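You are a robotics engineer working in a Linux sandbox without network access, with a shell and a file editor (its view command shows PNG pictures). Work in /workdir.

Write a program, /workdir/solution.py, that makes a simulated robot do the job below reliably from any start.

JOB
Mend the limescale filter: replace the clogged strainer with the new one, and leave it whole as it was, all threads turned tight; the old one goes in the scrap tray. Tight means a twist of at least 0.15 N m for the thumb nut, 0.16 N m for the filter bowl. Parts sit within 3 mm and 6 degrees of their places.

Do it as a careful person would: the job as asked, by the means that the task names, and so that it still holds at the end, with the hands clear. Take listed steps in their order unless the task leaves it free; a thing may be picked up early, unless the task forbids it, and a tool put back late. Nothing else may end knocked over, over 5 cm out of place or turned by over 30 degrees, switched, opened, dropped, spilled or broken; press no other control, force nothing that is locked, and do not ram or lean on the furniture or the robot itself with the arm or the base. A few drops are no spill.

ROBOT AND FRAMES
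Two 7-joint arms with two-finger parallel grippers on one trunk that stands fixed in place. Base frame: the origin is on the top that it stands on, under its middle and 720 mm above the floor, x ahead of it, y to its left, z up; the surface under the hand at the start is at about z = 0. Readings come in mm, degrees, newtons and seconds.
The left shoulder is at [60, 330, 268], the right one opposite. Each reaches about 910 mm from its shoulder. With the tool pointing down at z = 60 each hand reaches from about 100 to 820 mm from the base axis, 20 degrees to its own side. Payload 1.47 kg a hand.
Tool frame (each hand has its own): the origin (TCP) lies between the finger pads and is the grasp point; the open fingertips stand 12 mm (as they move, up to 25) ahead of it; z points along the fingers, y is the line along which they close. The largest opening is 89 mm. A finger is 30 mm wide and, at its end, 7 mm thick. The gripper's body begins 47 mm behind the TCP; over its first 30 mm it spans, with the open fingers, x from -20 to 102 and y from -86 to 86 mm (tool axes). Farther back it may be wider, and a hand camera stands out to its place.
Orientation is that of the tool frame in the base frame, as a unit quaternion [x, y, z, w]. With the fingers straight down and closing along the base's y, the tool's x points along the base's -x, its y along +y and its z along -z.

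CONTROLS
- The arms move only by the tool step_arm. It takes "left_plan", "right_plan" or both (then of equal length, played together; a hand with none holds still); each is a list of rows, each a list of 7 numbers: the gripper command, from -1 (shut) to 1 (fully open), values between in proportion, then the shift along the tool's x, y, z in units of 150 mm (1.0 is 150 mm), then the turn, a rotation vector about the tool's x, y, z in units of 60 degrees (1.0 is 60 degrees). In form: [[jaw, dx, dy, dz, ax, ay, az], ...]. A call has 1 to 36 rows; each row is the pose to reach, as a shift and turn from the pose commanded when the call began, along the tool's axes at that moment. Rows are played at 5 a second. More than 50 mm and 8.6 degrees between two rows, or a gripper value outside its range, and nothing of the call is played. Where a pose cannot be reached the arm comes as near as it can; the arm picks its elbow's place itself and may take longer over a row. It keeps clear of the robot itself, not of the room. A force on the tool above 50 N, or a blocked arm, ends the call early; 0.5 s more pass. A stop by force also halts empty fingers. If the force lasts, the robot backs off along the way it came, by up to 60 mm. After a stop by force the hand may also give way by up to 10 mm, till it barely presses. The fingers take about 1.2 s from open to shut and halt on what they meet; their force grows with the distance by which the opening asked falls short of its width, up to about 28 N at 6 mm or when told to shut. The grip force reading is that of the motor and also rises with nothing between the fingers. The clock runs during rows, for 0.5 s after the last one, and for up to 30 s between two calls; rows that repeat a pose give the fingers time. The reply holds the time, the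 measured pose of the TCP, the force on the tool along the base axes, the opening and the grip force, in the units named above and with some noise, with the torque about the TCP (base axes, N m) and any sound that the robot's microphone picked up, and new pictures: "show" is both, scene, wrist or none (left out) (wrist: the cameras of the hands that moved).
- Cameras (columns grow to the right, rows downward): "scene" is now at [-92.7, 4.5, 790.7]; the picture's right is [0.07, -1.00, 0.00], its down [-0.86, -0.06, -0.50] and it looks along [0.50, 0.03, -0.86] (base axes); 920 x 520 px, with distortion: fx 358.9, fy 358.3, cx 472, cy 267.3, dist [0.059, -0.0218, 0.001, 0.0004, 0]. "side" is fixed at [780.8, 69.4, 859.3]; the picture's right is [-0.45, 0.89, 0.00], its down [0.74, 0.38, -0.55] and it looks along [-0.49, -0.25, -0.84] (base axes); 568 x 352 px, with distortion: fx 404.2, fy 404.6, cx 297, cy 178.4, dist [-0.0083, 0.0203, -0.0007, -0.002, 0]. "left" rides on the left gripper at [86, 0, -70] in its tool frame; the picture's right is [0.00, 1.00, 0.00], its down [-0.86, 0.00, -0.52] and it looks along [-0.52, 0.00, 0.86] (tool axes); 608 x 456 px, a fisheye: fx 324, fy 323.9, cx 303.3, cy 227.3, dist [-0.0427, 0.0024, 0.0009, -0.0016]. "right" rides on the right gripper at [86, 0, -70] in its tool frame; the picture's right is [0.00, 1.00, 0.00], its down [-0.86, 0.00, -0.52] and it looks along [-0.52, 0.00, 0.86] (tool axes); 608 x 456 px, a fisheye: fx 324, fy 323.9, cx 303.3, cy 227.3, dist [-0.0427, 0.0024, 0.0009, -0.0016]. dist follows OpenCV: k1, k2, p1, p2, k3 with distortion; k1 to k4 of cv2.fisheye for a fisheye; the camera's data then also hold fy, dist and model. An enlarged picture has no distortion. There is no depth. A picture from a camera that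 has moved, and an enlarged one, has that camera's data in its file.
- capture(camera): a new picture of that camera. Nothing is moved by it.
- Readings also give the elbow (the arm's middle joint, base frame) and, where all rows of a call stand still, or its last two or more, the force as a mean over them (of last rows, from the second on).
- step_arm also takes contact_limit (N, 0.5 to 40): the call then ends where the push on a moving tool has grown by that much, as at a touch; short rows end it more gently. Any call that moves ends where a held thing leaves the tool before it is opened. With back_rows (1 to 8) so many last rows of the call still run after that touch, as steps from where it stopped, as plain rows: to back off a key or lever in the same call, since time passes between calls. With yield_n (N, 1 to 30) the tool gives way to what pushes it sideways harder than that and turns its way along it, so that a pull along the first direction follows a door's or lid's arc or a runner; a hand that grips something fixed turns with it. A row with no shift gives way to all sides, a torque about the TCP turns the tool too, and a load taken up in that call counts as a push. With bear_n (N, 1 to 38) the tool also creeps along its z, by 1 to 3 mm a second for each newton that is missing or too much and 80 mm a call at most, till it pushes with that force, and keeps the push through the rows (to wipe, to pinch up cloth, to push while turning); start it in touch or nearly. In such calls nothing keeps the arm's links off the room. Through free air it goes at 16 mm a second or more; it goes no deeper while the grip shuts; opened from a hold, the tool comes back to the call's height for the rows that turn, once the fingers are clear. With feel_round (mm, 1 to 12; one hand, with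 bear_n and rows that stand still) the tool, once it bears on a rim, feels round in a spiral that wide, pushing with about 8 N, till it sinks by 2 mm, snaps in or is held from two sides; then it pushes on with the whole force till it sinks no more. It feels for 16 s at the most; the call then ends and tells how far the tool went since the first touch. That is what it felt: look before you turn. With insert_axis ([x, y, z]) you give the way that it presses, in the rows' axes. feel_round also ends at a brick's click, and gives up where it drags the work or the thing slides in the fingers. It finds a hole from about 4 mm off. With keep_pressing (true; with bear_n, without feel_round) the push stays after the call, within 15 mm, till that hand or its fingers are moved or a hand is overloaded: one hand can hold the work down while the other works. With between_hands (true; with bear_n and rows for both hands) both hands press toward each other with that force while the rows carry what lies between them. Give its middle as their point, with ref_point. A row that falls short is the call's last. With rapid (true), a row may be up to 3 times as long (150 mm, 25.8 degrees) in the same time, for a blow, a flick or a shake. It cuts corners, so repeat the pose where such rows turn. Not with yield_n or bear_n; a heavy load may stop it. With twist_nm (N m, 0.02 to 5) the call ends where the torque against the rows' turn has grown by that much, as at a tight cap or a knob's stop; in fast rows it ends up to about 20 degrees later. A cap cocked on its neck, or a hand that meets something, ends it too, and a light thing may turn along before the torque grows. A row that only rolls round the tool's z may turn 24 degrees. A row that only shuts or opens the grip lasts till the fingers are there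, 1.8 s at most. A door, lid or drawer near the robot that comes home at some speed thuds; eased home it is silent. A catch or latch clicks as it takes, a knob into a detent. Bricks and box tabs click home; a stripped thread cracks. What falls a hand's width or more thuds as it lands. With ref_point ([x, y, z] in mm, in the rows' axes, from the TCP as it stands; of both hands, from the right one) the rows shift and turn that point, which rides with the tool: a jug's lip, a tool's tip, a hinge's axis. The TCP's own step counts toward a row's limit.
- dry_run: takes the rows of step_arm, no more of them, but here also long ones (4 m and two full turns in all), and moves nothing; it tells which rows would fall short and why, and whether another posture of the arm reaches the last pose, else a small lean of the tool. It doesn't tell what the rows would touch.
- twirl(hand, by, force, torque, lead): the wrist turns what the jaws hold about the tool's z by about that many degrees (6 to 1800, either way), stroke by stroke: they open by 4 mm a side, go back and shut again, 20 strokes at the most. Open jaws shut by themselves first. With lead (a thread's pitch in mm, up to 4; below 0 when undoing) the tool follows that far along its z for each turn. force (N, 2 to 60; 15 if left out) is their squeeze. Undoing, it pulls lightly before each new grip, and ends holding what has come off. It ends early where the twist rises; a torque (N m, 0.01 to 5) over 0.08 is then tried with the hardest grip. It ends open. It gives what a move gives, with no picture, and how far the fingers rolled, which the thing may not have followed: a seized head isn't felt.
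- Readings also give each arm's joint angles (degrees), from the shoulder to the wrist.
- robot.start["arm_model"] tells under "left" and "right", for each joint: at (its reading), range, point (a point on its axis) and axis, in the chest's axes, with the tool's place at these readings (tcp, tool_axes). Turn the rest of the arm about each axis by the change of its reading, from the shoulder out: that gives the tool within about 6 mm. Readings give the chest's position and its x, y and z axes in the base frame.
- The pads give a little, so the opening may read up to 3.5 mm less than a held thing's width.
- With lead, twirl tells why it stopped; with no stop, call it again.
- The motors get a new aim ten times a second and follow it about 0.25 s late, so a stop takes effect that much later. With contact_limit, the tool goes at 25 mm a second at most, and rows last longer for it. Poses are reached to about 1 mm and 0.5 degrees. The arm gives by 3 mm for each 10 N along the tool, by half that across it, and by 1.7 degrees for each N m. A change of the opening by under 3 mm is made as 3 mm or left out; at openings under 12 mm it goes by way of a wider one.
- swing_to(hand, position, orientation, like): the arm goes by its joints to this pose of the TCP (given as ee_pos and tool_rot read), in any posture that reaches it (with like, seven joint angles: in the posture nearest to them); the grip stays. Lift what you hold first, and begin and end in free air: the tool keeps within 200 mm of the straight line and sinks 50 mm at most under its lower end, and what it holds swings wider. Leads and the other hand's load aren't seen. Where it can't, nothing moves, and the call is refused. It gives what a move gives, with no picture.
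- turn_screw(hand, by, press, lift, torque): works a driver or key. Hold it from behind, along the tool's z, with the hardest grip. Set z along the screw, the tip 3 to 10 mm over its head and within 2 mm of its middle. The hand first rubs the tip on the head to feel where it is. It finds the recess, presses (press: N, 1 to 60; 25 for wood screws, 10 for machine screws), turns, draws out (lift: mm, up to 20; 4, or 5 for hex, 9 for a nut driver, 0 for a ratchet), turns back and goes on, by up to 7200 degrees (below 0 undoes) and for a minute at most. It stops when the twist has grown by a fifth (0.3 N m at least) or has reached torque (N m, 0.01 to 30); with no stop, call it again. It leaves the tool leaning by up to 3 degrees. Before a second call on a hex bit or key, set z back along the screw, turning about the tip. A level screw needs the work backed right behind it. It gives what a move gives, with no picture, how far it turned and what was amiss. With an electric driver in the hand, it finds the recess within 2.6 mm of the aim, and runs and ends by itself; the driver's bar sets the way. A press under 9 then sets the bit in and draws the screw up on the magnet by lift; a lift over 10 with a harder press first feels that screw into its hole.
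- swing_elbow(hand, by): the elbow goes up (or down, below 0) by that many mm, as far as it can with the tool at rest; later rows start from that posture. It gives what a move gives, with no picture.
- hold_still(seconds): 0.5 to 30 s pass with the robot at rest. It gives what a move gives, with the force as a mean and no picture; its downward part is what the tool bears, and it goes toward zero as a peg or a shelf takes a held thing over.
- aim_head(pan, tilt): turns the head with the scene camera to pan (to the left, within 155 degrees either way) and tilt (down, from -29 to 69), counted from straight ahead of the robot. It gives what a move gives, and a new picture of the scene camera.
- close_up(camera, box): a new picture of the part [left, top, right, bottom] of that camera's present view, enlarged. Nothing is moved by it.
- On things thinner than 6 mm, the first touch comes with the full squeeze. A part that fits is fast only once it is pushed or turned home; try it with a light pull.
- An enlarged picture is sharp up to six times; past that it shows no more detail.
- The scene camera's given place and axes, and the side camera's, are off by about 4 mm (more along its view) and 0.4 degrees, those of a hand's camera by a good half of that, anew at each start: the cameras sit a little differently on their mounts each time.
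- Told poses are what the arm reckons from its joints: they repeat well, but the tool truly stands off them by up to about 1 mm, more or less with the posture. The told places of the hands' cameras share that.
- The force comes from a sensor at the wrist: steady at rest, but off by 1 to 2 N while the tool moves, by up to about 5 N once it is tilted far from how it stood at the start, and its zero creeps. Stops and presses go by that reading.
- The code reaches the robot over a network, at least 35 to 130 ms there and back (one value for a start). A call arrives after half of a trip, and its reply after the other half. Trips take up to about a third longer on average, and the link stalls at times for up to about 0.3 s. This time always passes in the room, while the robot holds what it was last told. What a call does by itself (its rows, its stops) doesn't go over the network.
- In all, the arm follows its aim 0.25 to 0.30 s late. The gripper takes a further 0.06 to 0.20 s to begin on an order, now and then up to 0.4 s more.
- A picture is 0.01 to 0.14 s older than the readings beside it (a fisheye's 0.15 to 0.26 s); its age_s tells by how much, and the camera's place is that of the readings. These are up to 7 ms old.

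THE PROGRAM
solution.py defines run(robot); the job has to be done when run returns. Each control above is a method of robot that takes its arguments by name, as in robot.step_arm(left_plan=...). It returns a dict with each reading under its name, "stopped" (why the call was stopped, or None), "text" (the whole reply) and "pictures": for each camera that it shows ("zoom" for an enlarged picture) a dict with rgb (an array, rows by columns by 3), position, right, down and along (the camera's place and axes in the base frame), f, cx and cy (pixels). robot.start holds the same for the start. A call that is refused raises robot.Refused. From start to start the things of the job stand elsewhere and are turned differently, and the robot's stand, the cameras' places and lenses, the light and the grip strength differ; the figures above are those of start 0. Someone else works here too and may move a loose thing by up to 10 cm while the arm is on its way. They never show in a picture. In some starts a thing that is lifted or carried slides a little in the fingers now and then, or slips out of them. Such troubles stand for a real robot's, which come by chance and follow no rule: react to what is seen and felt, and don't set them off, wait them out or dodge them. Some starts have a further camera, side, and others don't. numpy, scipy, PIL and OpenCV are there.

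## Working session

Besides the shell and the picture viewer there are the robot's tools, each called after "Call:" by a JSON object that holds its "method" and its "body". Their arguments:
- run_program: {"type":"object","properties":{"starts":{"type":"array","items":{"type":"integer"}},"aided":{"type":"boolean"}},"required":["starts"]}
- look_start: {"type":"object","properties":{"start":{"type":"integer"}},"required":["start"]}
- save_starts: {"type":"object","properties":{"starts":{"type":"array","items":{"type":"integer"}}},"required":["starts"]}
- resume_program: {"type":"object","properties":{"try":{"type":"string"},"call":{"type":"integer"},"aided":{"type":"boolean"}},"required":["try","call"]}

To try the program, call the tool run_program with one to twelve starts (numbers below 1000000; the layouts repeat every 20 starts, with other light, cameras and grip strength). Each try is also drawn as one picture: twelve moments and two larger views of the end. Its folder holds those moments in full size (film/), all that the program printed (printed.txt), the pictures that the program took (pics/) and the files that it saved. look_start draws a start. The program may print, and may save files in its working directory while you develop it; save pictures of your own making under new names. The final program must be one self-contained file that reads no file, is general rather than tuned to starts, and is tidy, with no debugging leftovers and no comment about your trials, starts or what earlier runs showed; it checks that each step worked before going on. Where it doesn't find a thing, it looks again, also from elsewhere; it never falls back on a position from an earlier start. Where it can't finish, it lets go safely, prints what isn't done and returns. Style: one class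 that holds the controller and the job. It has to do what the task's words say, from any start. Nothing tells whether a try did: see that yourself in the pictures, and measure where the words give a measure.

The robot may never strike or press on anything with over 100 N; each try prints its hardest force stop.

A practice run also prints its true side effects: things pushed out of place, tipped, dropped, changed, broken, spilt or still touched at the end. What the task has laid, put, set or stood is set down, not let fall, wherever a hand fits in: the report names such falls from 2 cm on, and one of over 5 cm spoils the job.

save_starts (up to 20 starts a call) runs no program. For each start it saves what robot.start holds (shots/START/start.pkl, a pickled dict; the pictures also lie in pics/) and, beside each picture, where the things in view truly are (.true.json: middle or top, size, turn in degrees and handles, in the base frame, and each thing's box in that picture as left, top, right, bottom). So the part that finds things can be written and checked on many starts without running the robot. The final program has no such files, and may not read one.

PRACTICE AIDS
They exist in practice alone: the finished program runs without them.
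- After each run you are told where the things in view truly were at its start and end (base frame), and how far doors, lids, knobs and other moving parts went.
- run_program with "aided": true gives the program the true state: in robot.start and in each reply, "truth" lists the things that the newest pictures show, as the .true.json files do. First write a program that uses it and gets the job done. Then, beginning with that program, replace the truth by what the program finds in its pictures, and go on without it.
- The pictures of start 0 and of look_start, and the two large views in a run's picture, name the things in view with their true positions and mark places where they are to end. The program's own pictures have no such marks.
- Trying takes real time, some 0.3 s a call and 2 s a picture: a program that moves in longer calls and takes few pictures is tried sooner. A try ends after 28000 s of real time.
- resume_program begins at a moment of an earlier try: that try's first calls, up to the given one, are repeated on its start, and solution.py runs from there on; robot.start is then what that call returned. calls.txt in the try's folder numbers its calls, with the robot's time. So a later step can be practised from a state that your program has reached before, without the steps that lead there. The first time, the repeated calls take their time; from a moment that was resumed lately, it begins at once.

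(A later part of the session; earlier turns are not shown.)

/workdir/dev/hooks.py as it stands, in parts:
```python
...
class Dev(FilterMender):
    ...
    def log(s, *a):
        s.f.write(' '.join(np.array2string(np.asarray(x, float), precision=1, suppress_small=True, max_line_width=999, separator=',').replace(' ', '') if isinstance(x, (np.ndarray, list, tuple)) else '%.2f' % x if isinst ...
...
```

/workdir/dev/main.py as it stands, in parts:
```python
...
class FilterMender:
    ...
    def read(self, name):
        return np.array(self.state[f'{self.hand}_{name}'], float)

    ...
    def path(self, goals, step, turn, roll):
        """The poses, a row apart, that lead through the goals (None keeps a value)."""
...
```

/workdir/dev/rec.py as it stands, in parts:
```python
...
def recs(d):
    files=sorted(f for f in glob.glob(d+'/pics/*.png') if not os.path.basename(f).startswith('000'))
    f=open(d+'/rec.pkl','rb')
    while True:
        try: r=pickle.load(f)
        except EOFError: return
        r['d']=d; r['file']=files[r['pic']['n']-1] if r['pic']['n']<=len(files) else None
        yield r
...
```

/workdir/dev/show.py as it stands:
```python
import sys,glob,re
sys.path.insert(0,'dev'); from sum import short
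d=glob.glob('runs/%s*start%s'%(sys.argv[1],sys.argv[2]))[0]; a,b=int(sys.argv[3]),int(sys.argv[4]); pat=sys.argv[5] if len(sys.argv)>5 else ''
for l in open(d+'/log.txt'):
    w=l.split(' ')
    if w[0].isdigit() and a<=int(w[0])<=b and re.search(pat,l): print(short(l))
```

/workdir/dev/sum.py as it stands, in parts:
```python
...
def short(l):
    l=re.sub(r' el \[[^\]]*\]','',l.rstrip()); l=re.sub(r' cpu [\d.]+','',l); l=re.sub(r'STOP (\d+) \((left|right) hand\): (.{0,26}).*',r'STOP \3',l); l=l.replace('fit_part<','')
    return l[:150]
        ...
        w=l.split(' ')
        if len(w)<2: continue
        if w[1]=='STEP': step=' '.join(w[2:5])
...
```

Call:
{"method": "run_program", "body": {"starts": [1,2,5,9,10,13,14,15], "aided": true}}

```text
start 1: the program ran to its end; ended at 563 s after 405 calls; force stops 0; side effects: none; picture: runs/016_start1/film.png
truly, at the start (base frame, mm): filter head middle [245.0, 148.0, 60.0], turned -108.0 degrees; new strainer middle [244.0, 305.0, 16.0], turned -90.0 degrees; spacer disc middle [245.0, 148.0, 60.0], turned -108.0 degrees; carbon cartridge middle [245.0, 148.0, 75.0], turned -108.0 degrees; softener cartridge middle [245.0, 148.0, 97.0], turned -108.0 degrees; thumb nut middle [245.0, 148.0, 114.0], turned -108.0 degrees; filter bowl middle [245.0, 148.0, 84.0], turned -108.0 degrees; clogged strainer middle [245.0, 148.0, 45.0], turned -108.0 degrees; filter scrap tray top [253.0, -143.0, 5.0], turned -90.0 degrees; limescale filter leaflet middle [526.0, 110.0, 133.0], turned -90.0 degrees; spares tray middle [244.0, 305.0, 8.0], turned -90.0 degrees; scrap tray middle [253.0, -143.0, 13.0], turned -90.0 degrees
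truly, at the end (base frame, mm): filter head middle [245.0, 147.0, 60.0], turned -108.0 degrees; new strainer middle [245.0, 147.0, 45.0], turned -96.0 degrees; spacer disc middle [245.0, 147.0, 60.0], turned -33.0 degrees; carbon cartridge middle [244.0, 147.0, 75.0], turned -140.0 degrees; softener cartridge middle [245.0, 148.0, 97.0], turned 116.0 degrees; thumb nut middle [245.0, 147.0, 114.0], turned 114.0 degrees; filter bowl middle [245.0, 147.0, 84.0], turned -4.0 degrees; clogged strainer middle [253.0, -141.0, 16.0], turned -133.0 degrees; filter scrap tray top [253.0, -143.0, 5.0], turned -90.0 degrees; spares tray middle [244.0, 305.0, 8.0], turned -90.0 degrees; limescale filter leaflet middle [526.0, 110.0, 133.0], turned -90.0 degrees; scrap tray middle [253.0, -143.0, 13.0], turned -90.0 degrees
The filter is mended.

start 2: the program ran to its end; ended at 619 s after 405 calls; force stops 0; side effects: none; picture: runs/016_start2/film.png
truly, at the start (base frame, mm): filter head middle [357.0, -98.0, 60.0], turned -42.0 degrees; new strainer middle [161.0, 84.0, 16.0], turned -33.0 degrees; spacer disc middle [357.0, -98.0, 60.0], turned -42.0 degrees; carbon cartridge middle [357.0, -98.0, 75.0], turned -42.0 degrees; softener cartridge middle [357.0, -98.0, 97.0], turned -42.0 degrees; thumb nut middle [357.0, -98.0, 114.0], turned -42.0 degrees; filter bowl middle [357.0, -98.0, 84.0], turned -42.0 degrees; clogged strainer middle [357.0, -98.0, 45.0], turned -42.0 degrees; filter scrap tray top [463.0, -213.0, 5.0], turned -55.0 degrees; scrap tray middle [463.0, -213.0, 13.0], turned -55.0 degrees; wet flannel middle [903.0, -483.0, 55.0], its own corners [[980.0, -381.0, 43.0], [915.0, -440.0, 43.0], [821.0, -609.0, 43.0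], [1001.0, -517.0, 44.0]], 49% lying open; limescale filter leaflet middle [483.0, 106.0, 133.0], turned -49.0 degrees; spares tray middle [161.0, 84.0, 8.0], turned -33.0 degrees; damp guest towel middle [724.0, -721.0, 55.0], its own corners [[767.0, -635.0, 43.0], [658.0, -666.0, 43.0], [677.0, -898.0, 43.0], [867.0, -728.0, 44.0]], 49% lying open
truly, at the end (base frame, mm): filter head middle [357.0, -98.0, 60.0], turned -42.0 degrees; new strainer middle [357.0, -98.0, 45.0], turned -73.0 degrees; spacer disc middle [358.0, -98.0, 60.0], turned 4.0 degrees; carbon cartridge middle [358.0, -98.0, 75.0], turned -57.0 degrees; softener cartridge middle [357.0, -98.0, 97.0], turned -72.0 degrees; thumb nut middle [357.0, -98.0, 114.0], turned 146.0 degrees; filter bowl middle [357.0, -98.0, 84.0], turned 63.0 degrees; clogged strainer middle [465.0, -214.0, 16.0], turned -94.0 degrees; filter scrap tray top [463.0, -213.0, 5.0], turned -55.0 degrees; limescale filter leaflet middle [483.0, 106.0, 133.0], turned -49.0 degrees; scrap tray middle [463.0, -213.0, 13.0], turned -55.0 degrees; spares tray middle [161.0, 84.0, 8.0], turned -33.0 degrees
The filter is mended.

start 5: the program ran to its end; ended at 571 s after 412 calls; force stops 0; side effects: none; picture: runs/016_start5/film.png
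truly, at the start (base frame, mm): filter head middle [214.0, 126.0, 60.0], turned -78.0 degrees; new strainer middle [255.0, 308.0, 16.0], turned -71.0 degrees; spacer disc middle [214.0, 126.0, 60.0], turned -78.0 degrees; carbon cartridge middle [214.0, 126.0, 75.0], turned -78.0 degrees; softener cartridge middle [214.0, 126.0, 97.0], turned -78.0 degrees; thumb nut middle [214.0, 126.0, 114.0], turned -78.0 degrees; filter bowl middle [214.0, 126.0, 84.0], turned -78.0 degrees; clogged strainer middle [214.0, 126.0, 45.0], turned -78.0 degrees; filter scrap tray top [279.0, -137.0, 5.0], turned -99.0 degrees; limescale filter leaflet middle [519.0, 116.0, 133.0], turned -88.0 degrees; spares tray middle [255.0, 308.0, 8.0], turned -71.0 degrees; scrap tray middle [279.0, -137.0, 13.0], turned -99.0 degrees
truly, at the end (base frame, mm): filter head middle [214.0, 126.0, 60.0], turned -78.0 degrees; new strainer middle [214.0, 126.0, 45.0], turned -71.0 degrees; spacer disc middle [214.0, 126.0, 60.0], turned -153.0 degrees; carbon cartridge middle [214.0, 127.0, 75.0], turned -79.0 degrees; softener cartridge middle [214.0, 127.0, 97.0], turned -101.0 degrees; thumb nut middle [214.0, 126.0, 114.0], turned 84.0 degrees; filter bowl middle [214.0, 126.0, 84.0], turned 25.0 degrees; clogged strainer middle [280.0, -136.0, 16.0], turned -108.0 degrees; filter scrap tray top [279.0, -137.0, 5.0], turned -99.0 degrees; spares tray middle [255.0, 308.0, 8.0], turned -71.0 degrees; limescale filter leaflet middle [519.0, 116.0, 133.0], turned -88.0 degrees; scrap tray middle [279.0, -137.0, 13.0], turned -99.0 degrees
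The filter is mended.

start 9: the program ran to its end; ended at 611 s after 444 calls; force stops 0; side effects: none; picture: runs/016_start9/film.png
truly, at the start (base frame, mm): filter head middle [217.0, 132.0, 60.0], turned -128.0 degrees; new strainer middle [240.0, 322.0, 16.0], turned -95.0 degrees; spacer disc middle [217.0, 132.0, 60.0], turned -128.0 degrees; carbon cartridge middle [217.0, 132.0, 75.0], turned -128.0 degrees; softener cartridge middle [217.0, 132.0, 97.0], turned -128.0 degrees; thumb nut middle [217.0, 132.0, 114.0], turned -128.0 degrees; filter bowl middle [217.0, 132.0, 84.0], turned -128.0 degrees; clogged strainer middle [217.0, 132.0, 45.0], turned -128.0 degrees; filter scrap tray top [267.0, -125.0, 5.0], turned -90.0 degrees; limescale filter leaflet middle [507.0, 77.0, 133.0], turned -97.0 degrees; spares tray middle [240.0, 322.0, 8.0], turned -95.0 degrees; scrap tray middle [267.0, -125.0, 13.0], turned -90.0 degrees
truly, at the end (base frame, mm): filter head middle [217.0, 132.0, 60.0], turned -128.0 degrees; new strainer middle [217.0, 133.0, 45.0], turned -96.0 degrees; spacer disc middle [218.0, 132.0, 60.0], turned 175.0 degrees; carbon cartridge middle [217.0, 133.0, 75.0], turned -171.0 degrees; softener cartridge middle [217.0, 132.0, 97.0], turned -177.0 degrees; thumb nut middle [217.0, 132.0, 114.0], turned 61.0 degrees; filter bowl middle [217.0, 132.0, 84.0], turned -20.0 degrees; clogged strainer middle [267.0, -123.0, 16.0], turned -148.0 degrees; filter scrap tray top [267.0, -125.0, 5.0], turned -90.0 degrees; spares tray middle [240.0, 322.0, 8.0], turned -95.0 degrees; limescale filter leaflet middle [507.0, 77.0, 133.0], turned -97.0 degrees; scrap tray middle [267.0, -125.0, 13.0], turned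 -90.0 degrees
Trying again: the clogged strainer slipped out of the fingers
Trying again: the carbon cartridge sits askew in the fingers
The filter is mended.

start 10: the program ran to its end; ended at 600 s after 424 calls; force stops 0; side effects: none; picture: runs/016_start10/film.png
truly, at the start (base frame, mm): filter head middle [295.0, -76.0, 60.0], turned -68.0 degrees; new strainer middle [176.0, 53.0, 16.0], turned -47.0 degrees; spacer disc middle [295.0, -76.0, 60.0], turned -68.0 degrees; carbon cartridge middle [295.0, -76.0, 75.0], turned -68.0 degrees; softener cartridge middle [295.0, -76.0, 97.0], turned -68.0 degrees; thumb nut middle [295.0, -76.0, 114.0], turned -68.0 degrees; filter bowl middle [295.0, -76.0, 84.0], turned -68.0 degrees; clogged strainer middle [295.0, -76.0, 45.0], turned -68.0 degrees; filter scrap tray top [488.0, -267.0, 5.0], turned -45.0 degrees; limescale filter leaflet middle [508.0, 72.0, 133.0], turned -50.0 degrees; scrap tray middle [488.0, -267.0, 13.0], turned -45.0 degrees; spares tray middle [176.0, 53.0, 8.0], turned -47.0 degrees
truly, at the end (base frame, mm): filter head middle [296.0, -77.0, 60.0], turned -68.0 degrees; new strainer middle [296.0, -77.0, 45.0], turned -80.0 degrees; spacer disc middle [295.0, -77.0, 60.0], turned 160.0 degrees; carbon cartridge middle [295.0, -78.0, 75.0], turned -22.0 degrees; softener cartridge middle [296.0, -77.0, 97.0], turned -22.0 degrees; thumb nut middle [296.0, -77.0, 114.0], turned -32.0 degrees; filter bowl middle [296.0, -77.0, 84.0], turned 27.0 degrees; clogged strainer middle [489.0, -267.0, 16.0], turned -107.0 degrees; filter scrap tray top [488.0, -267.0, 5.0], turned -45.0 degrees; limescale filter leaflet middle [508.0, 72.0, 133.0],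 turned -50.0 degrees; spares tray middle [176.0, 53.0, 8.0], turned -47.0 degrees; scrap tray middle [488.0, -267.0, 13.0], turned -45.0 degrees
The filter is mended.

start 13: the program ran to its end; ended at 629 s after 453 calls; force stops 0; side effects: none; picture: runs/016_start13/film.png
truly, at the start (base frame, mm): filter head middle [215.0, 144.0, 60.0], turned -100.0 degrees; new strainer middle [297.0, 338.0, 16.0], turned -73.0 degrees; spacer disc middle [215.0, 144.0, 60.0], turned -100.0 degrees; carbon cartridge middle [215.0, 144.0, 75.0], turned -100.0 degrees; softener cartridge middle [215.0, 144.0, 97.0], turned -100.0 degrees; thumb nut middle [215.0, 144.0, 114.0], turned -100.0 degrees; filter bowl middle [215.0, 144.0, 84.0], turned -100.0 degrees; clogged strainer middle [215.0, 144.0, 45.0], turned -100.0 degrees; filter scrap tray top [328.0, -106.0, 5.0], turned -98.0 degrees; limescale filter leaflet middle [577.0, 164.0, 133.0], turned -90.0 degrees; scrap tray middle [328.0, -106.0, 13.0], turned -98.0 degrees; spares tray middle [297.0, 338.0, 8.0], turned -73.0 degrees
truly, at the end (base frame, mm): filter head middle [216.0, 144.0, 60.0], turned -100.0 degrees; new strainer middle [215.0, 143.0, 45.0], turned -3.0 degrees; spacer disc middle [216.0, 143.0, 60.0], turned -131.0 degrees; carbon cartridge middle [215.0, 144.0, 75.0], turned -100.0 degrees; softener cartridge middle [216.0, 144.0, 97.0], turned -100.0 degrees; thumb nut middle [216.0, 144.0, 114.0], turned -123.0 degrees; filter bowl middle [216.0, 144.0, 84.0], turned 8.0 degrees; clogged strainer middle [328.0, -106.0, 16.0], turned -132.0 degrees; filter scrap tray top [328.0, -106.0, 5.0], turned -98.0 degrees; spares tray middle [297.0, 338.0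, 8.0], turned -73.0 degrees; scrap tray middle [328.0, -106.0, 13.0], turned -98.0 degrees; limescale filter leaflet middle [577.0, 164.0, 133.0], turned -90.0 degrees
Trying again: the new strainer sits askew in the fingers
The filter is mended.

start 14: the program ran to its end; ended at 563 s after 404 calls; force stops 0; side effects: none; picture: runs/016_start14/film.png
truly, at the start (base frame, mm): filter head middle [217.0, 125.0, 60.0], turned -61.0 degrees; new strainer middle [261.0, 314.0, 16.0], turned -90.0 degrees; spacer disc middle [217.0, 125.0, 60.0], turned -61.0 degrees; carbon cartridge middle [217.0, 125.0, 75.0], turned -61.0 degrees; softener cartridge middle [217.0, 125.0, 97.0], turned -61.0 degrees; thumb nut middle [217.0, 125.0, 114.0], turned -61.0 degrees; filter bowl middle [217.0, 125.0, 84.0], turned -61.0 degrees; clogged strainer middle [217.0, 125.0, 45.0], turned -61.0 degrees; filter scrap tray top [278.0, -132.0, 5.0], turned -89.0 degrees; limescale filter leaflet middle [521.0, 99.0, 133.0], turned -86.0 degrees; spares tray middle [261.0, 314.0, 8.0], turned -90.0 degrees; scrap tray middle [278.0, -132.0, 13.0], turned -89.0 degrees
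truly, at the end (base frame, mm): filter head middle [217.0, 125.0, 60.0], turned -62.0 degrees; new strainer middle [216.0, 125.0, 45.0], turned -94.0 degrees; spacer disc middle [217.0, 126.0, 60.0], turned -23.0 degrees; carbon cartridge middle [216.0, 125.0, 75.0], turned -65.0 degrees; softener cartridge middle [217.0, 125.0, 97.0], turned -9.0 degrees; thumb nut middle [217.0, 125.0, 114.0], turned 16.0 degrees; filter bowl middle [217.0, 125.0, 84.0], turned 48.0 degrees; clogged strainer middle [276.0, -130.0, 16.0], turned -90.0 degrees; filter scrap tray top [278.0, -132.0, 5.0], turned -89.0 degrees; spares tray middle [261.0, 314.0, 8.0], turned -90.0 degrees; limescale filter leaflet middle [521.0, 99.0, 133.0], turned -86.0 degrees; scrap tray middle [278.0, -132.0, 13.0], turned -89.0 degrees
The filter is mended.

start 15: the program ran to its end; ended at 581 s after 411 calls; force stops 0; side effects: none; picture: runs/016_start15/film.png
truly, at the start (base frame, mm): filter head middle [417.0, -71.0, 60.0], turned -74.0 degrees; new strainer middle [377.0, 204.0, 16.0], turned -88.0 degrees; spacer disc middle [417.0, -71.0, 60.0], turned -74.0 degrees; carbon cartridge middle [417.0, -71.0, 75.0], turned -74.0 degrees; softener cartridge middle [417.0, -71.0, 97.0], turned -74.0 degrees; thumb nut middle [417.0, -71.0, 114.0], turned -74.0 degrees; filter bowl middle [417.0, -71.0, 84.0], turned -74.0 degrees; clogged strainer middle [417.0, -71.0, 45.0], turned -74.0 degrees; filter scrap tray top [376.0, -242.0, 5.0], turned -86.0 degrees; spares tray middle [377.0, 204.0, 8.0], turned -88.0 degrees; limescale filter leaflet middle [617.0, -13.0, 133.0], turned -94.0 degrees; scrap tray middle [376.0, -242.0, 13.0], turned -86.0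 degrees
truly, at the end (base frame, mm): filter head middle [417.0, -71.0, 60.0], turned -74.0 degrees; new strainer middle [418.0, -70.0, 45.0], turned -112.0 degrees; spacer disc middle [417.0, -70.0, 60.0], turned -83.0 degrees; carbon cartridge middle [417.0, -70.0, 75.0], turned -152.0 degrees; softener cartridge middle [417.0, -71.0, 97.0], turned 148.0 degrees; thumb nut middle [417.0, -71.0, 114.0], turned 138.0 degrees; filter bowl middle [417.0, -71.0, 84.0], turned 35.0 degrees; clogged strainer middle [376.0, -244.0, 16.0], turned -92.0 degrees; filter scrap tray top [376.0, -242.0, 5.0], turned -86.0 degrees; limescale filter leaflet middle [617.0, -13.0, 133.0], turned -94.0 degrees; scrap tray middle [376.0, -242.0, 13.0], turned -86.0 degrees; spares tray middle [377.0, 204.0, 8.0], turned -88.0 degrees
The filter is mended.
```

```bash
cd /workdir; cp dev/main.py dev/main_v2.py; python dev/sum.py 016 | grep -v -E 'MOVED new strainer.*refit new'
```

```text
== runs/016_start1
   25 CAL right [-4.4,2.,5.,-0.1,-0.2,-0.] 100.43 [245.1,147.2,0.] | calibrate t16
== runs/016_start2
   25 CAL right [-2.1,0.9,0.7,-0.,-0.1,-0.] 99.12 [357.7,-98.,0.] | calibrate t18
== runs/016_start5
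   25 CAL right [-1.,1.3,2.6,-0.1,-0.1,-0.] 99.58 [214.,126.5,0.] | calibrate t17
   245 SLIDE spacer disc [-0.4,0.1,15.8,-0.1] | refit spacer dis
   246 MOVED spacer disc [214.,126.,63.,-153.,0.] [214.,126.,60.,-153.,0.] | refit spacer dis
== runs/016_start9
   25 CAL right [0.3,2.9,0.1,-0.1,-0.,-0.] 100.18 [217.2,132.,0.] | calibrate t16
   198 TROUBLE RuntimeError('the clogged strainer slipped out of the fingers') | discard clogged 
   271 SLIDE carbon cartridge [1.8,0.1,19.3,12.] | refit carbon car
   273 TROUBLE RuntimeError('the carbon cartridge sits askew in the fingers') | refit carbon car
   276 SLIDE carbon cartridge [1.5,-0.4,19.,-12.1] | refit carbon car
== runs/016_start10
   24 CAL right [2.4,2.2,-4.2,0.,0.1,-0.] 99.98 [295.,-76.,0.] | calibrate t12
== runs/016_start13
   25 CAL right [1.7,1.2,1.1,-0.3,0.1,-0.] 100.04 [215.7,143.6,0.] | calibrate t16
   221 SLIDE new strainer [2.1,0.5,21.,11.9] | refit new strain
   223 TROUBLE RuntimeError('the new strainer sits askew in the fingers') | refit new strain
   226 SLIDE new strainer [1.7,0.,21.3,-11.8] | refit new strain
   248 SLIDE new strainer [-2.6,-0.2,24.8,4.3] | refit new strain
   250 SLIDE new strainer [-2.9,-0.2,25.,0.8] | refit new strain
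== runs/016_start14
   25 CAL right [-1.7,1.7,0.,0.,-0.,-0.] 99.29 [216.7,125.8,0.] | calibrate t16
   188 SLIDE spacer disc [0.8,0.3,16.2,-0.1] | lay_aside spacer
   189 MOVED spacer disc [390.,-179.,8.,-65.,0.] [390.,-180.,4.,-66.,0.] | lay_aside spacer
   258 SLIDE carbon cartridge [0.3,0.2,22.2,1.] | refit carbon car
== runs/016_start15
   24 CAL right [-2.1,0.,-1.2,0.3,0.,0.] 101.30 [417.,-70.5,0.] | calibrate t11
   135 SLIDE thumb nut [0.5,0.2,15.4,0.] | lay_aside thumb 
   137 MOVED thumb nut [290.,-100.,10.,165.,0.] [291.,-99.,6.,165.,0.] | lay_aside thumb 
```

```bash
cd /workdir && sed -i "s/        if len(w)<2: continue/        if len(w)<2: continue\n        if w[0] in('END','CRASH'): w=['']+w/" dev/sum.py; python dev/sum.py 016 | grep -E 'END|:'; python dev/show.py 016 14 183 190; python dev/show.py 016 15 131 137;  python dev/show.py 016 13 219 250 | grep -v -E 'sight_axis| H '
```

```text
   thumb nut:0.34,0.37 filter bowl:0.29,0.59
   END  t563 head [ 245.  147. -108.] z [45.0, 60.0, 75.0, 97.0, 114.0, 84.0] yaw nut/bowl [-138, 104] old [ 0.  2. 11.]
   thumb nut:0.33,0.37 filter bowl:0.30,0.29
   END  t619 head [357. -98. -42.] z [45.0, 60.0, 75.0, 97.0, 114.0, 84.0] yaw nut/bowl [-172, 105] old [ 2. -1. 11.]
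   thumb nut:0.28,0.20,0.19,0.14,0.11,0.03,0.30,0.43 filter bowl:0.27,0.27
   END  t571 head [214. 126. -78.] z [45.0, 60.0, 75.0, 97.0, 114.0, 84.0] yaw nut/bowl [162, 103] old [ 1.  1. 11.]
   thumb nut:0.25,0.20,0.14,0.11,0.17,0.29 filter bowl:0.29,0.30
   END  t611 head [ 217.  132. -128.] z [45.0, 60.0, 75.0, 97.0, 114.0, 84.0] yaw nut/bowl [-171, 108] old [ 0.  2. 11.]
   thumb nut:0.11,0.16,0.11,0.15,0.08,0.09,0.20,0.20,0.21,0.23,0.18,0.23 filter bowl:0.29,0.30
   END  t600 head [296. -77. -68.] z [45.0, 60.0, 75.0, 97.0, 114.0, 84.0] yaw nut/bowl [36, 95] old [ 1.  0. 11.]
   thumb nut:0.15,0.14,0.16,0.22,0.24,0.30,0.39 filter bowl:0.02,0.02,0.02,0.01,0.02,0.03,0.30,0.29
   END  t629 head [ 216.  144. -100.] z [45.0, 60.0, 75.0, 97.0, 114.0, 84.0] yaw nut/bowl [-23, 108] old [ 0.  0. 11.]
   thumb nut:0.24,0.26,0.32 filter bowl:0.25,0.28
   END  t563 head [217. 125. -62.] z [45.0, 60.0, 75.0, 97.0, 114.0, 84.0] yaw nut/bowl [78, 110] old [-2.  2. 11.]
   thumb nut:0.21,0.21,0.19,0.23,0.22,0.26 filter bowl:0.27,0.29
   END  t581 head [417. -71. -74.] z [45.0, 60.0, 75.0, 97.0, 114.0, 84.0] yaw nut/bowl [-148, 109] old [ 0. -2. 11.]
184 M travel<set_down t254 [389.2,-180.6,61.,129.3,-0.2] F [-0.3,0.1,-0.5] Mz 0.00 g 43.2
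185 FIT sight_held spacer disc match 0.91 [389.,-180.6,43.5] tilt [0.,0.1] err [0.,-0.6,-0.5]
185 FIT sight_held spacer disc match 0.91 [389.,-180.6,43.5] tilt [-0.,0.] err [0.,-0.6,-0.5]
187 M set_down<lay_aside t256 [390.4,-180.,33.5,129.3,-0.1] F [-0.1,0.1,-0.2] Mz 0.00 g 43.2
188 M set_down<lay_aside t258 [390.3,-179.8,24.2,129.3,-0.1] F [-0.2,0.2,0.5] Mz 0.00 g 42.8 STOP the force on the tool chan
188 SLIDE spacer disc [0.8,0.3,16.2,-0.1]
189 M set_jaws<release t259 [390.3,-179.8,24.1,129.3,-0.1] F [-0.2,0.4,-0.1] Mz 0.00 g 56.9
189 MOVED spacer disc [390.,-179.,8.,-65.,0.] [390.,-180.,4.,-66.,0.]
190 M set_down<lay_aside t260 [389.4,-180.1,54.7,129.4,-0.1] F [-0.3,0.2,-0.5] Mz -0.01 g 56.9
190 STEP discard clogged strainer t260
132 M travel<set_down t187 [289.2,-100.1,60.8,180.3,-0.] F [0.2,-0.3,-0.1] Mz 0.00 g 28.
133 FIT sight_held thumb nut match 0.88 [289.2,-100.,46.9] tilt [-0.,0.1] err [0.2,-0.,-0.1]
133 FIT sight_held thumb nut match 0.89 [289.5,-100.,46.5] tilt [-0.,0.3] err [0.5,-0.,-0.5]
135 M set_down<lay_aside t189 [289.5,-100.2,34.4,179.7,0.] F [0.4,-0.3,-0.3] Mz 0.00 g 28.
135 SLIDE thumb nut [0.5,0.2,15.4,0.]
136 M set_down<lay_aside t191 [290.1,-100.1,25.4,179.7,0.] F [0.4,-0.4,0.3] Mz 0.00 g 28. STOP the force on the tool chan
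137 M set_jaws<release t192 [290.1,-100.1,25.3,179.7,0.] F [0.4,-0.3,0.] Mz 0.01 g 40.8
137 MOVED thumb nut [290.,-100.,10.,165.,0.] [291.,-99.,6.,165.,0.]
219 FIT sight_held new strainer match 0.94 [296.4,338.,61.1] tilt [0.,0.7] err [-0.6,1.,-0.9]
219 FIT sight_held new strainer match 0.93 [296.5,337.6,61.4] tilt [-0.,0.4] err [-0.5,0.6,-0.6]
221 M travel<lower_onto_filter t302 [216.5,143.1,189.,-63.1,0.1] F [-0.1,0.1,-0.1] Mz -0.01 g 42.
221 SLIDE new strainer [2.1,0.5,21.,11.9]
223 FIT sight_held new strainer match 0.87 [216.4,143.3,178.2] tilt [0.,-0.5] err [-0.6,2.3,-0.8]
223 FIT sight_held new strainer match 0.86 [216.3,143.4,178.1] tilt [0.,-0.4] err [-0.7,2.4,-0.9]
223 TROUBLE RuntimeError('the new strainer sits askew in the fingers')
224 M recover t304 [216.6,143.2,189.,-63.1,0.1] F [-0.2,0.,-0.1] Mz -0.01 g 42.
226 M travel<set_down t309 [452.3,-106.3,67.2,-30.1,-11.8] F [-0.2,0.,-0.1] Mz 0.00 g 42.
226 SLIDE new strainer [1.7,0.,21.3,-11.8]
227 FIT sight_held new strainer match 0.88 [449.7,-105.,56.6] tilt [-0.,0.2] err [-0.3,-0.,-0.4]
227 FIT sight_held new strainer match 0.88 [449.7,-105.,56.6] tilt [-0.,0.2] err [-0.3,-0.,-0.4]
229 M set_down<recover t311 [452.1,-105.5,40.5,-30.1,-11.8] F [-0.3,0.4,0.1] Mz 0.00 g 42.
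230 M set_down<recover t313 [453.,-106.,32.2,-30.1,-11.8] F [0.1,0.4,0.5] Mz 0.00 g 42. STOP the force on the tool chan
231 M set_jaws<release t314 [453.,-106.,32.2,-30.1,-11.8] F [0.1,0.1,0.2] Mz 0.00 g 55.2
232 M set_down<recover t315 [452.5,-106.5,62.7,-30.1,-11.8] F [-0.3,0.5,0.] Mz 0.00 g 55.2
232 STEP refit new strainer t315
234 M travel<hover t318 [449.2,-105.,85.2,-30.3,0.] F [0.,0.3,0.1] Mz -0.01 g 58.1
235 FIT hover new strainer match 0.92 [451.1,-105.2,22.3] tilt [-0.,-0.] err [0.1,-0.2,0.3]
237 M grasp<take t320 [451.3,-105.4,54.1,-30.3,0.] F [0.1,0.3,0.1] Mz -0.01 g 58.1
238 M grasp<take t322 [451.8,-105.,36.,-30.3,-0.1] F [0.,0.4,0.3] Mz -0.01 g 58.1
239 M set_jaws<shut_on t324 [451.8,-105.,36.2,-30.3,0.] F [-0.1,0.,0.3] Mz -0.01 g 42.
240 M take<refit t325 [451.,-105.1,71.,-30.3,0.] F [0.,0.,-0.3] Mz -0.01 g 42.
241 FIT sight_held new strainer match 0.89 [450.2,-104.5,56.4] tilt [-0.,0.3] err [0.2,-0.5,-0.6]
241 FIT sight_held new strainer match 0.89 [450.3,-104.6,56.4] tilt [0.,0.3] err [0.3,-0.6,-0.6]
243 M travel<lower_onto_filter t330 [216.1,143.1,191.6,11.9,-0.2] F [-0.1,0.,0.] Mz -0.01 g 42.
245 FIT sight_held new strainer match 0.79 [214.8,143.,177.2] tilt [0.,-0.1] err [-0.2,-0.,0.2]
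245 FIT sight_held new strainer match 0.81 [214.3,142.8,176.7] tilt [0.,0.6] err [-0.7,-0.2,-0.3]
246 M lower_onto_filter<refit t333 [217.2,142.9,160.7,11.9,0.8] F [-0.3,0.2,-0.3] Mz 0.00 g 42.
247 M lower_onto_filter<refit t334 [217.7,144.2,143.6,11.8,0.8] F [-0.3,0.1,0.6] Mz -0.01 g 42. STOP the force on the tool chan
248 M lower_onto_filter<refit t342 [218.3,144.1,127.8,12.1,0.7] F [-0.5,0.7,0.7] Mz -0.01 g 41.3 STOP it sank and bears again, o
248 SLIDE new strainer [-2.6,-0.2,24.8,4.3]
249 M lower_onto_filter<refit t343 [218.2,144.,127.4,12.1,0.7] F [-0.3,0.4,0.] Mz -0.01 g 41.3 STOP the force on the tool chan
250 M lower_onto_filter<refit t349 [217.4,144.2,73.1,12.3,1.2] F [-0.4,0.2,0.9] Mz 0.00 g 41.3 STOP it sank and bears again, o
250 SLIDE new strainer [-2.9,-0.2,25.,0.8]
```

```bash
cd /workdir && cat > dev/turns.py <<'E'
import sys; sys.path.insert(0,'dev')
from rec import *
for d in sorted(sum([glob.glob('runs/%s_*'%a) for a in sys.argv[1:]],[])):
    R=[r for r in recs(d) if r['kind']=='fit']; out=[]
    L=open(d+'/log.txt').read()
    if 'refit filter bowl' not in L: continue
    for n in('thumb nut','filter bowl'):
        a=[r for r in R if r['name']==n and 'sight_held' in r['who']][-1]['truth']; b=R[-1]['truth']
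        out.append((b[n]['yaw']-b['filter head']['yaw']-a[n]['yaw']+a['filter head']['yaw']+180)%360-180)
    print(d,out)
E
python dev/turns.py 010 011 016; for s in 9 10 5; do python dev/show.py 016 $s 300 420 'screw<tighten|is_tight' | grep -v 'g 3[45]' | tail -n $((s==10?15:9)); echo; done
```

```text
runs/010_start0 [-11.0, 2.0]
runs/011_start11 [-26.0, 3.0]
runs/011_start3 [-12.0, 3.0]
runs/016_start1 [-12.0, -1.0]
runs/016_start10 [-14.0, -7.0]
runs/016_start13 [-14.0, 2.0]
runs/016_start14 [-9.0, 6.0]
runs/016_start15 [-19.0, 4.0]
runs/016_start2 [-11.0, 0.0]
runs/016_start5 [-15.0, 3.0]
runs/016_start9 [-9.0, 3.0]
371 M screw<tighten t503 [217.3,131.9,135.4,-79.,0.] F [1.,-0.4,0.3] Mz 0.03 g 28.9
377 M screw<tighten t512 [217.3,131.6,134.,-78.8,-0.] F [0.7,-1.4,0.3] Mz 0.03 g 28.9
383 M screw<tighten t526 [216.7,131.7,133.3,-26.5,0.] F [-0.1,0.6,0.2] Mz -0.22 g 28.9 STOP the torque grew by the amo
384 M is_tight<tighten t527 [216.4,131.9,133.2,-28.5,0.] F [0.6,0.5,0.3] Mz 0.25 g 28.9
385 M is_tight<tighten t528 [216.4,132.,133.2,-31.8,0.] F [0.6,1.6,0.5] Mz 0.20 g 28.9
386 M is_tight<tighten t529 [216.6,131.9,133.2,-34.9,0.] F [0.3,0.5,0.] Mz 0.14 g 28.9
387 M is_tight<tighten t530 [216.7,131.9,133.2,-38.1,0.] F [0.4,0.2,0.3] Mz 0.11 g 28.5
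388 M is_tight<tighten t530 [216.7,131.9,133.2,-41.,0.] F [1.3,1.3,0.6] Mz 0.17 g 28.5
389 M is_tight<tighten t531 [216.5,132.1,133.2,-43.6,0.] F [0.2,0.9,0.7] Mz 0.29 g 28.1

345 M screw<tighten t487 [295.4,-76.6,133.2,-103.1,-0.1] F [-3.7,4.,-0.1] Mz 0.03 g 28.5
351 M screw<tighten t498 [295.6,-78.,132.5,106.,0.] F [-0.8,-0.3,1.1] Mz -0.09 g 27.9 STOP the torque grew by the amo
352 M is_tight<tighten t499 [295.5,-78.,132.5,103.6,-0.1] F [0.1,0.,0.] Mz 0.11 g 27.9
353 M is_tight<tighten t500 [295.5,-78.,132.5,100.6,0.] F [0.,0.8,-0.1] Mz 0.16 g 27.9
354 M is_tight<tighten t501 [295.4,-78.,132.5,97.3,0.] F [-0.6,0.2,0.3] Mz 0.11 g 27.9
355 M is_tight<tighten t502 [295.4,-78.,132.5,94.6,0.] F [0.1,-0.2,-0.1] Mz 0.15 g 27.9
356 M is_tight<tighten t502 [295.3,-78.,132.5,91.5,0.] F [0.7,0.4,0.] Mz 0.08 g 27.9
357 M is_tight<tighten t503 [295.3,-78.,132.5,88.2,-0.] F [0.4,0.6,0.] Mz 0.09 g 27.9
363 M screw<tighten t516 [294.9,-77.4,132.8,17.9,-0.2] F [-1.2,0.,0.] Mz -0.18 g 28.8 STOP the torque grew by the amo
364 M is_tight<tighten t516 [294.9,-77.4,132.8,15.7,-0.2] F [-0.1,-0.9,0.] Mz 0.20 g 28.8
365 M is_tight<tighten t517 [294.9,-77.3,132.8,12.7,-0.2] F [0.,0.,-0.2] Mz 0.20 g 28.8
366 M is_tight<tighten t518 [294.9,-77.3,132.8,9.8,-0.1] F [-0.4,0.3,-0.2] Mz 0.21 g 28.8
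367 M is_tight<tighten t519 [294.9,-77.3,132.8,6.8,-0.1] F [-0.1,0.2,-0.1] Mz 0.23 g 28.8
368 M is_tight<tighten t520 [294.9,-77.3,132.8,3.8,-0.1] F [0.1,0.1,-0.2] Mz 0.18 g 28.8
369 M is_tight<tighten t520 [294.9,-77.3,132.8,1.,-0.1] F [-0.1,-0.5,0.1] Mz 0.23 g 28.8

350 M is_tight<tighten t484 [213.1,126.5,132.8,2.9,0.3] F [0.2,0.3,0.3] Mz 0.28 g 28.8
351 M is_tight<tighten t484 [213.,126.5,132.8,-0.1,0.3] F [-0.1,-0.1,0.5] Mz 0.20 g 28.8
352 M is_tight<tighten t485 [213.,126.6,132.7,-3.1,0.3] F [-0.1,0.3,0.6] Mz 0.19 g 28.8
353 M is_tight<tighten t486 [213.,126.6,132.7,-6.1,0.2] F [0.2,0.3,0.8] Mz 0.14 g 28.8
354 M is_tight<tighten t487 [213.,126.6,132.7,-9.2,0.4] F [0.,0.2,0.6] Mz 0.11 g 28.5
355 M is_tight<tighten t488 [213.,126.6,132.7,-12.3,0.4] F [0.1,-0.9,1.2] Mz 0.03 g 28.5
361 M screw<tighten t494 [213.2,126.7,132.8,220.5,-0.1] F [-0.3,-0.5,0.9] Mz -0.16 g 28. STOP the torque grew by the amo
362 M is_tight<tighten t495 [213.3,126.8,132.8,218.6,-0.2] F [1.,0.1,0.4] Mz 0.30 g 28.
363 M is_tight<tighten t496 [213.4,126.9,132.8,215.7,-0.2] F [1.,-0.1,0.7] Mz 0.43 g 28.5
```

```bash
cd /workdir && cat > /tmp/t2.py <<'E'
import glob,re,sys
for d in sorted(sum([glob.glob('runs/%s_*'%a) for a in sys.argv[1:]],[])):
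    prev=None;tot=0;out=[];on=False
    for l in open(d+'/log.txt'):
        if 'STEP refit thumb' in l or 'STEP refit filter' in l: tot=0;out.append('|')
        m=re.match(r'\d+ M (\S+) t\d+ \[([^\]]*)\] F (\S+) Mz (\S+) g (\S+)',l)
        if not m: continue
        p=[float(x) for x in m[2].split(',')]
        if m[1] in('screw<tighten','is_tight<tighten'):
            tot+=prev-p[3]
            if 'STOP' in l: out.append('%d(g%s)'%(tot,m[5]))
        prev=p[3]
    if out: print(d[5:],*out)
E
python /tmp/t2.py 010 011 016; python dev/show.py 016 10 300 352 'screw<tighten|M lower'; python dev/show.py 016 10 24 85 'screw<unscrew|shut'
```

```text
010_start0 | 2169(g28.1) | 1072(g35.3)
011_start11 | 2181(g28.8) | 1071(g35.6)
011_start3 | 2169(g28.1) | 1073(g35.6)
016_start1 | 2175(g27.9) | 1077(g35.4)
016_start10 | 1953(g27.9) 2150(g28.8) | 1081(g35.7)
016_start13 | 2168(g28.8) 2186(g28.3) | 255(g35.5) 1073(g35.3)
016_start14 | 2164(g28.1) | 1069(g35.2)
016_start15 | 2162(g28.) | 1110(g35.2)
016_start2 | 2170(g28.1) | 1076(g35.6)
016_start5 | 2167(g28.8) 2186(g28.) | 1071(g35.2)
016_start9 | 2169(g28.9) | 1072(g35.5)
304 M lower_onto_filter<refit t416 [295.3,-77.8,149.5,-43.1,0.] F [-0.2,0.2,-0.1] Mz 0.01 g 28.8
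305 M lower_onto_filter<refit t417 [295.9,-77.1,144.8,-43.1,-0.] F [-0.2,0.1,0.9] Mz 0.00 g 28.8 STOP the force on the tool chan
306 M lower_onto_filter<refit t423 [295.4,-77.,140.8,-42.6,-0.4] F [-0.4,0.,0.8] Mz 0.00 g 28.8 STOP it sank and bears again, o
307 M lower_onto_filter<refit t424 [295.4,-77.,140.7,-42.6,-0.4] F [-1.2,-0.8,1.4] Mz 0.02 g 28.8 STOP the force on the tool chan
309 M screw<tighten t427 [295.4,-76.9,140.5,-103.,0.4] F [-2.1,-2.,5.4] Mz 0.03 g 28.8
315 M screw<tighten t438 [295.6,-76.8,137.9,-103.1,0.5] F [-0.7,-1.,3.5] Mz 0.02 g 28.8
321 M screw<tighten t447 [295.2,-76.8,136.5,-103.1,0.] F [-3.2,2.8,0.8] Mz 0.00 g 28.8
327 M screw<tighten t457 [295.3,-76.3,136.,-102.9,0.1] F [-4.,2.6,0.5] Mz 0.01 g 28.5
333 M screw<tighten t467 [295.3,-77.,134.7,-102.9,-0.2] F [-3.3,2.4,0.7] Mz 0.02 g 28.5
339 M screw<tighten t477 [295.3,-76.8,133.6,-102.8,-0.1] F [-2.6,4.3,-0.2] Mz 0.02 g 28.5
345 M screw<tighten t487 [295.4,-76.6,133.2,-103.1,-0.1] F [-3.7,4.,-0.1] Mz 0.03 g 28.5
351 M screw<tighten t498 [295.6,-78.,132.5,106.,0.] F [-0.8,-0.3,1.1] Mz -0.09 g 27.9 STOP the torque grew by the amo
33 M set_jaws<shut_on t43 [294.9,-76.3,154.1,-103.,0.1] F [-2.2,0.7,0.8] Mz 0.01 g 35.7
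35 M screw<unscrew t46 [294.6,-76.2,155.7,197.5,0.2] F [-3.6,-0.1,1.7] Mz -0.03 g 35.7
40 M set_jaws<shut_on t54 [294.9,-76.1,155.8,-102.8,-0.] F [-0.9,0.4,0.4] Mz -0.02 g 35.1
42 M screw<unscrew t57 [294.6,-76.1,157.2,197.6,0.] F [-3.4,-0.5,1.2] Mz -0.04 g 35.1
47 M set_jaws<shut_on t64 [294.9,-75.4,157.2,-103.,-0.4] F [-2.5,0.5,0.6] Mz 0.00 g 35.1
49 M screw<unscrew t67 [295.4,-76.,158.4,197.2,0.1] F [0.4,0.3,-2.3] Mz 0.03 g 35.1
54 M set_jaws<shut_on t75 [294.7,-75.9,159.1,-102.7,-0.2] F [-0.8,0.2,0.5] Mz -0.01 g 35.7
56 M screw<unscrew t78 [294.9,-75.8,160.5,197.2,0.2] F [-0.2,-1.1,-0.8] Mz -0.01 g 35.7
76 M set_jaws<shut_on t103 [294.7,-76.6,135.3,-102.8,0.] F [1.1,0.,0.2] Mz 0.00 g 28.8
78 M screw<unscrew t106 [294.4,-76.1,136.3,197.7,0.3] F [-2.8,0.7,2.1] Mz -0.02 g 28.8
83 M set_jaws<shut_on t113 [294.8,-76.2,136.1,-102.7,0.1] F [0.3,0.1,0.3] Mz -0.03 g 28.8
85 M screw<unscrew t117 [294.2,-76.4,137.2,197.5,0.2] F [-3.,0.8,2.2] Mz 0.02 g 28.8
```

```bash
cd /workdir && cat > /tmp/b1.py <<'E'
import sys; sys.path.insert(0,'dev')
from rec import *
S={};Z={};M={}
for d in sorted(sum([glob.glob('runs/%s_*'%a) for a in sys.argv[1:]],[])):
    ax=None;rows=[]
    for r in recs(d):
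        if r['kind']!='fit': continue
        t=r['truth']; p=r['result']['point']
        M.setdefault((r['who'].replace('fit_part<',''),r['name'][:8],len(r['outline'])),[]).append(r['result']['match'])
        if r['name']=='filter head': ax=(r['call'],p-t['filter head']['centre']); continue
        h={'thumb nut':12,'spacer disc':8,'filter bowl':116.3}.get(r['name'],22)
        e=p-t[r['name']]['centre']-[0,0,h/2]
        if 'sight_held' in r['who'] and ax and r['call']==ax[0]+1:
            de=e-ax[1]; de[2]=0; de=de@r['R']; rows.append((r['name'],[de[0],de[1],e[2],((p-r['tcp'])@r['R'])[0],((p-r['tcp'])@r['R'])[1]]))
        if 'find_in' in r['who'] and r['result']['match']>.45: Z.setdefault(r['name'],[]).append(e[2])
    if rows:
        mz=np.mean([v[2] for n,v in rows]); print(d,np.mean([v for n,v in rows],0))
        for n,v in rows: v[2]-=mz; S.setdefault(n,[]).append(v)
for n,v in S.items(): print(n,len(v),'dx dy dz offx offy',np.mean(v,0),np.std(v,0))
for n,v in Z.items(): print('seat z err',n,np.percentile(v,[0,50,100]))
for n,v in sorted(M.items()): print(n,len(v),np.percentile(v,[0,10,50]))
E
python /tmp/b1.py 010 011 016
```

```text
runs/010_start0 [ 0.05  0.03  0.54 -0.78  0.15]
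runs/011_start11 [-0.05 -0.56  0.48 -0.32  0.02]
runs/011_start3 [-0.35  0.42 -0.03 -0.18  0.12]
runs/011_start7 [-0.63 -0.31 -0.01  0.3  -0.1 ]
runs/016_start1 [-0.13 -0.17  0.35  0.29 -0.03]
runs/016_start10 [-0.75  0.03 -0.31 -0.48  0.08]
runs/016_start13 [-0.49 -0.25 -0.18 -0.33  0.08]
runs/016_start14 [ 0.45  0.05  0.08 -0.11  0.18]
runs/016_start15 [-1.55 -0.33 -0.4   0.23 -0.03]
runs/016_start2 [ 0.85 -0.51  0.19  0.26 -0.  ]
runs/016_start5 [-0.49 -0.11 -0.29  0.09  0.16]
runs/016_start9 [-0.37 -0.11 -0.11  0.38  0.07]
new strainer 26 dx dy dz offx offy [-0.68 -0.27 -0.12 -0.26 -0.  ] [0.98 0.43 0.34 0.73 0.18]
spacer disc 24 dx dy dz offx offy [-0.34  0.08 -0.18 -0.17  0.15] [0.76 0.37 0.25 0.28 0.2 ]
carbon cartridge 24 dx dy dz offx offy [-0.03 -0.11  0.13  0.3   0.02] [0.83 0.45 0.35 1.12 0.21]
softener cartridge 22 dx dy dz offx offy [-0.33 -0.21  0.06 -0.08  0.07] [0.6  0.46 0.36 0.72 0.15]
thumb nut 22 dx dy dz offx offy [ 0.06 -0.15  0.11  0.    0.12] [0.79 0.41 0.26 0.43 0.12]
filter bowl 22 dx dy dz offx offy [-0.26 -0.21  0.03 -0.2   0.06] [0.62 0.53 0.37 0.59 0.21]
seat z err filter bowl [-0.63  0.33  0.74]
seat z err thumb nut [-0.82  0.31  1.55]
seat z err softener cartridge [-0.69  0.53  1.92]
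seat z err carbon cartridge [-0.66  0.68  1.9 ]
seat z err spacer disc [0.02 0.83 1.58]
seat z err clogged strainer [0.59 1.33 1.94]
seat z err new strainer [-0.45  1.18  1.99]
('calibrate', 'filter b', 64) 126 [0.83 0.88 0.97]
('find_in_filter', 'carbon c', 112) 26 [0.54 0.58 0.67]
('find_in_filter', 'clogged ', 112) 13 [0.56 0.61 0.64]
('find_in_filter', 'filter b', 64) 28 [0.89 0.91 0.96]
('find_in_filter', 'new stra', 112) 13 [0.39 0.53 0.65]
('find_in_filter', 'softener', 112) 27 [0.62 0.68 0.75]
('find_in_filter', 'spacer d', 112) 25 [0.59 0.61 0.66]
('find_in_filter', 'thumb nu', 80) 27 [0.76 0.79 0.85]
('hover', 'carbon c', 112) 18 [0.81 0.86 0.9 ]
('hover', 'filter b', 64) 11 [0.88 0.89 0.95]
('hover', 'new stra', 112) 13 [0.62 0.82 0.86]
('hover', 'softener', 112) 17 [0.87 0.88 0.96]
('hover', 'spacer d', 112) 12 [0.88 0.92 0.95]
('hover', 'thumb nu', 80) 12 [0.85 0.87 0.94]
('sight_axis<find_in_filter', 'filter h', 50) 130 [0.16 0.48 0.66]
('sight_axis<find_in_filter', 'filter h', 144) 130 [0.44 0.53 0.65]
('sight_axis<lower_onto_filter', 'filter h', 50) 70 [0.18 0.44 0.6 ]
('sight_axis<lower_onto_filter', 'filter h', 144) 70 [0.45 0.57 0.65]
('sight_held', 'carbon c', 112) 118 [0.48 0.7  0.79]
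('sight_held', 'clogged ', 112) 38 [0.71 0.78 0.85]
('sight_held', 'filter b', 64) 110 [0.55 0.84 0.89]
('sight_held', 'new stra', 112) 54 [0.77 0.81 0.87]
('sight_held', 'softener', 112) 120 [0.79 0.84 0.88]
('sight_held', 'spacer d', 112) 98 [0.77 0.84 0.91]
('sight_held', 'thumb nu', 80) 110 [0.74 0.8  0.86]
```

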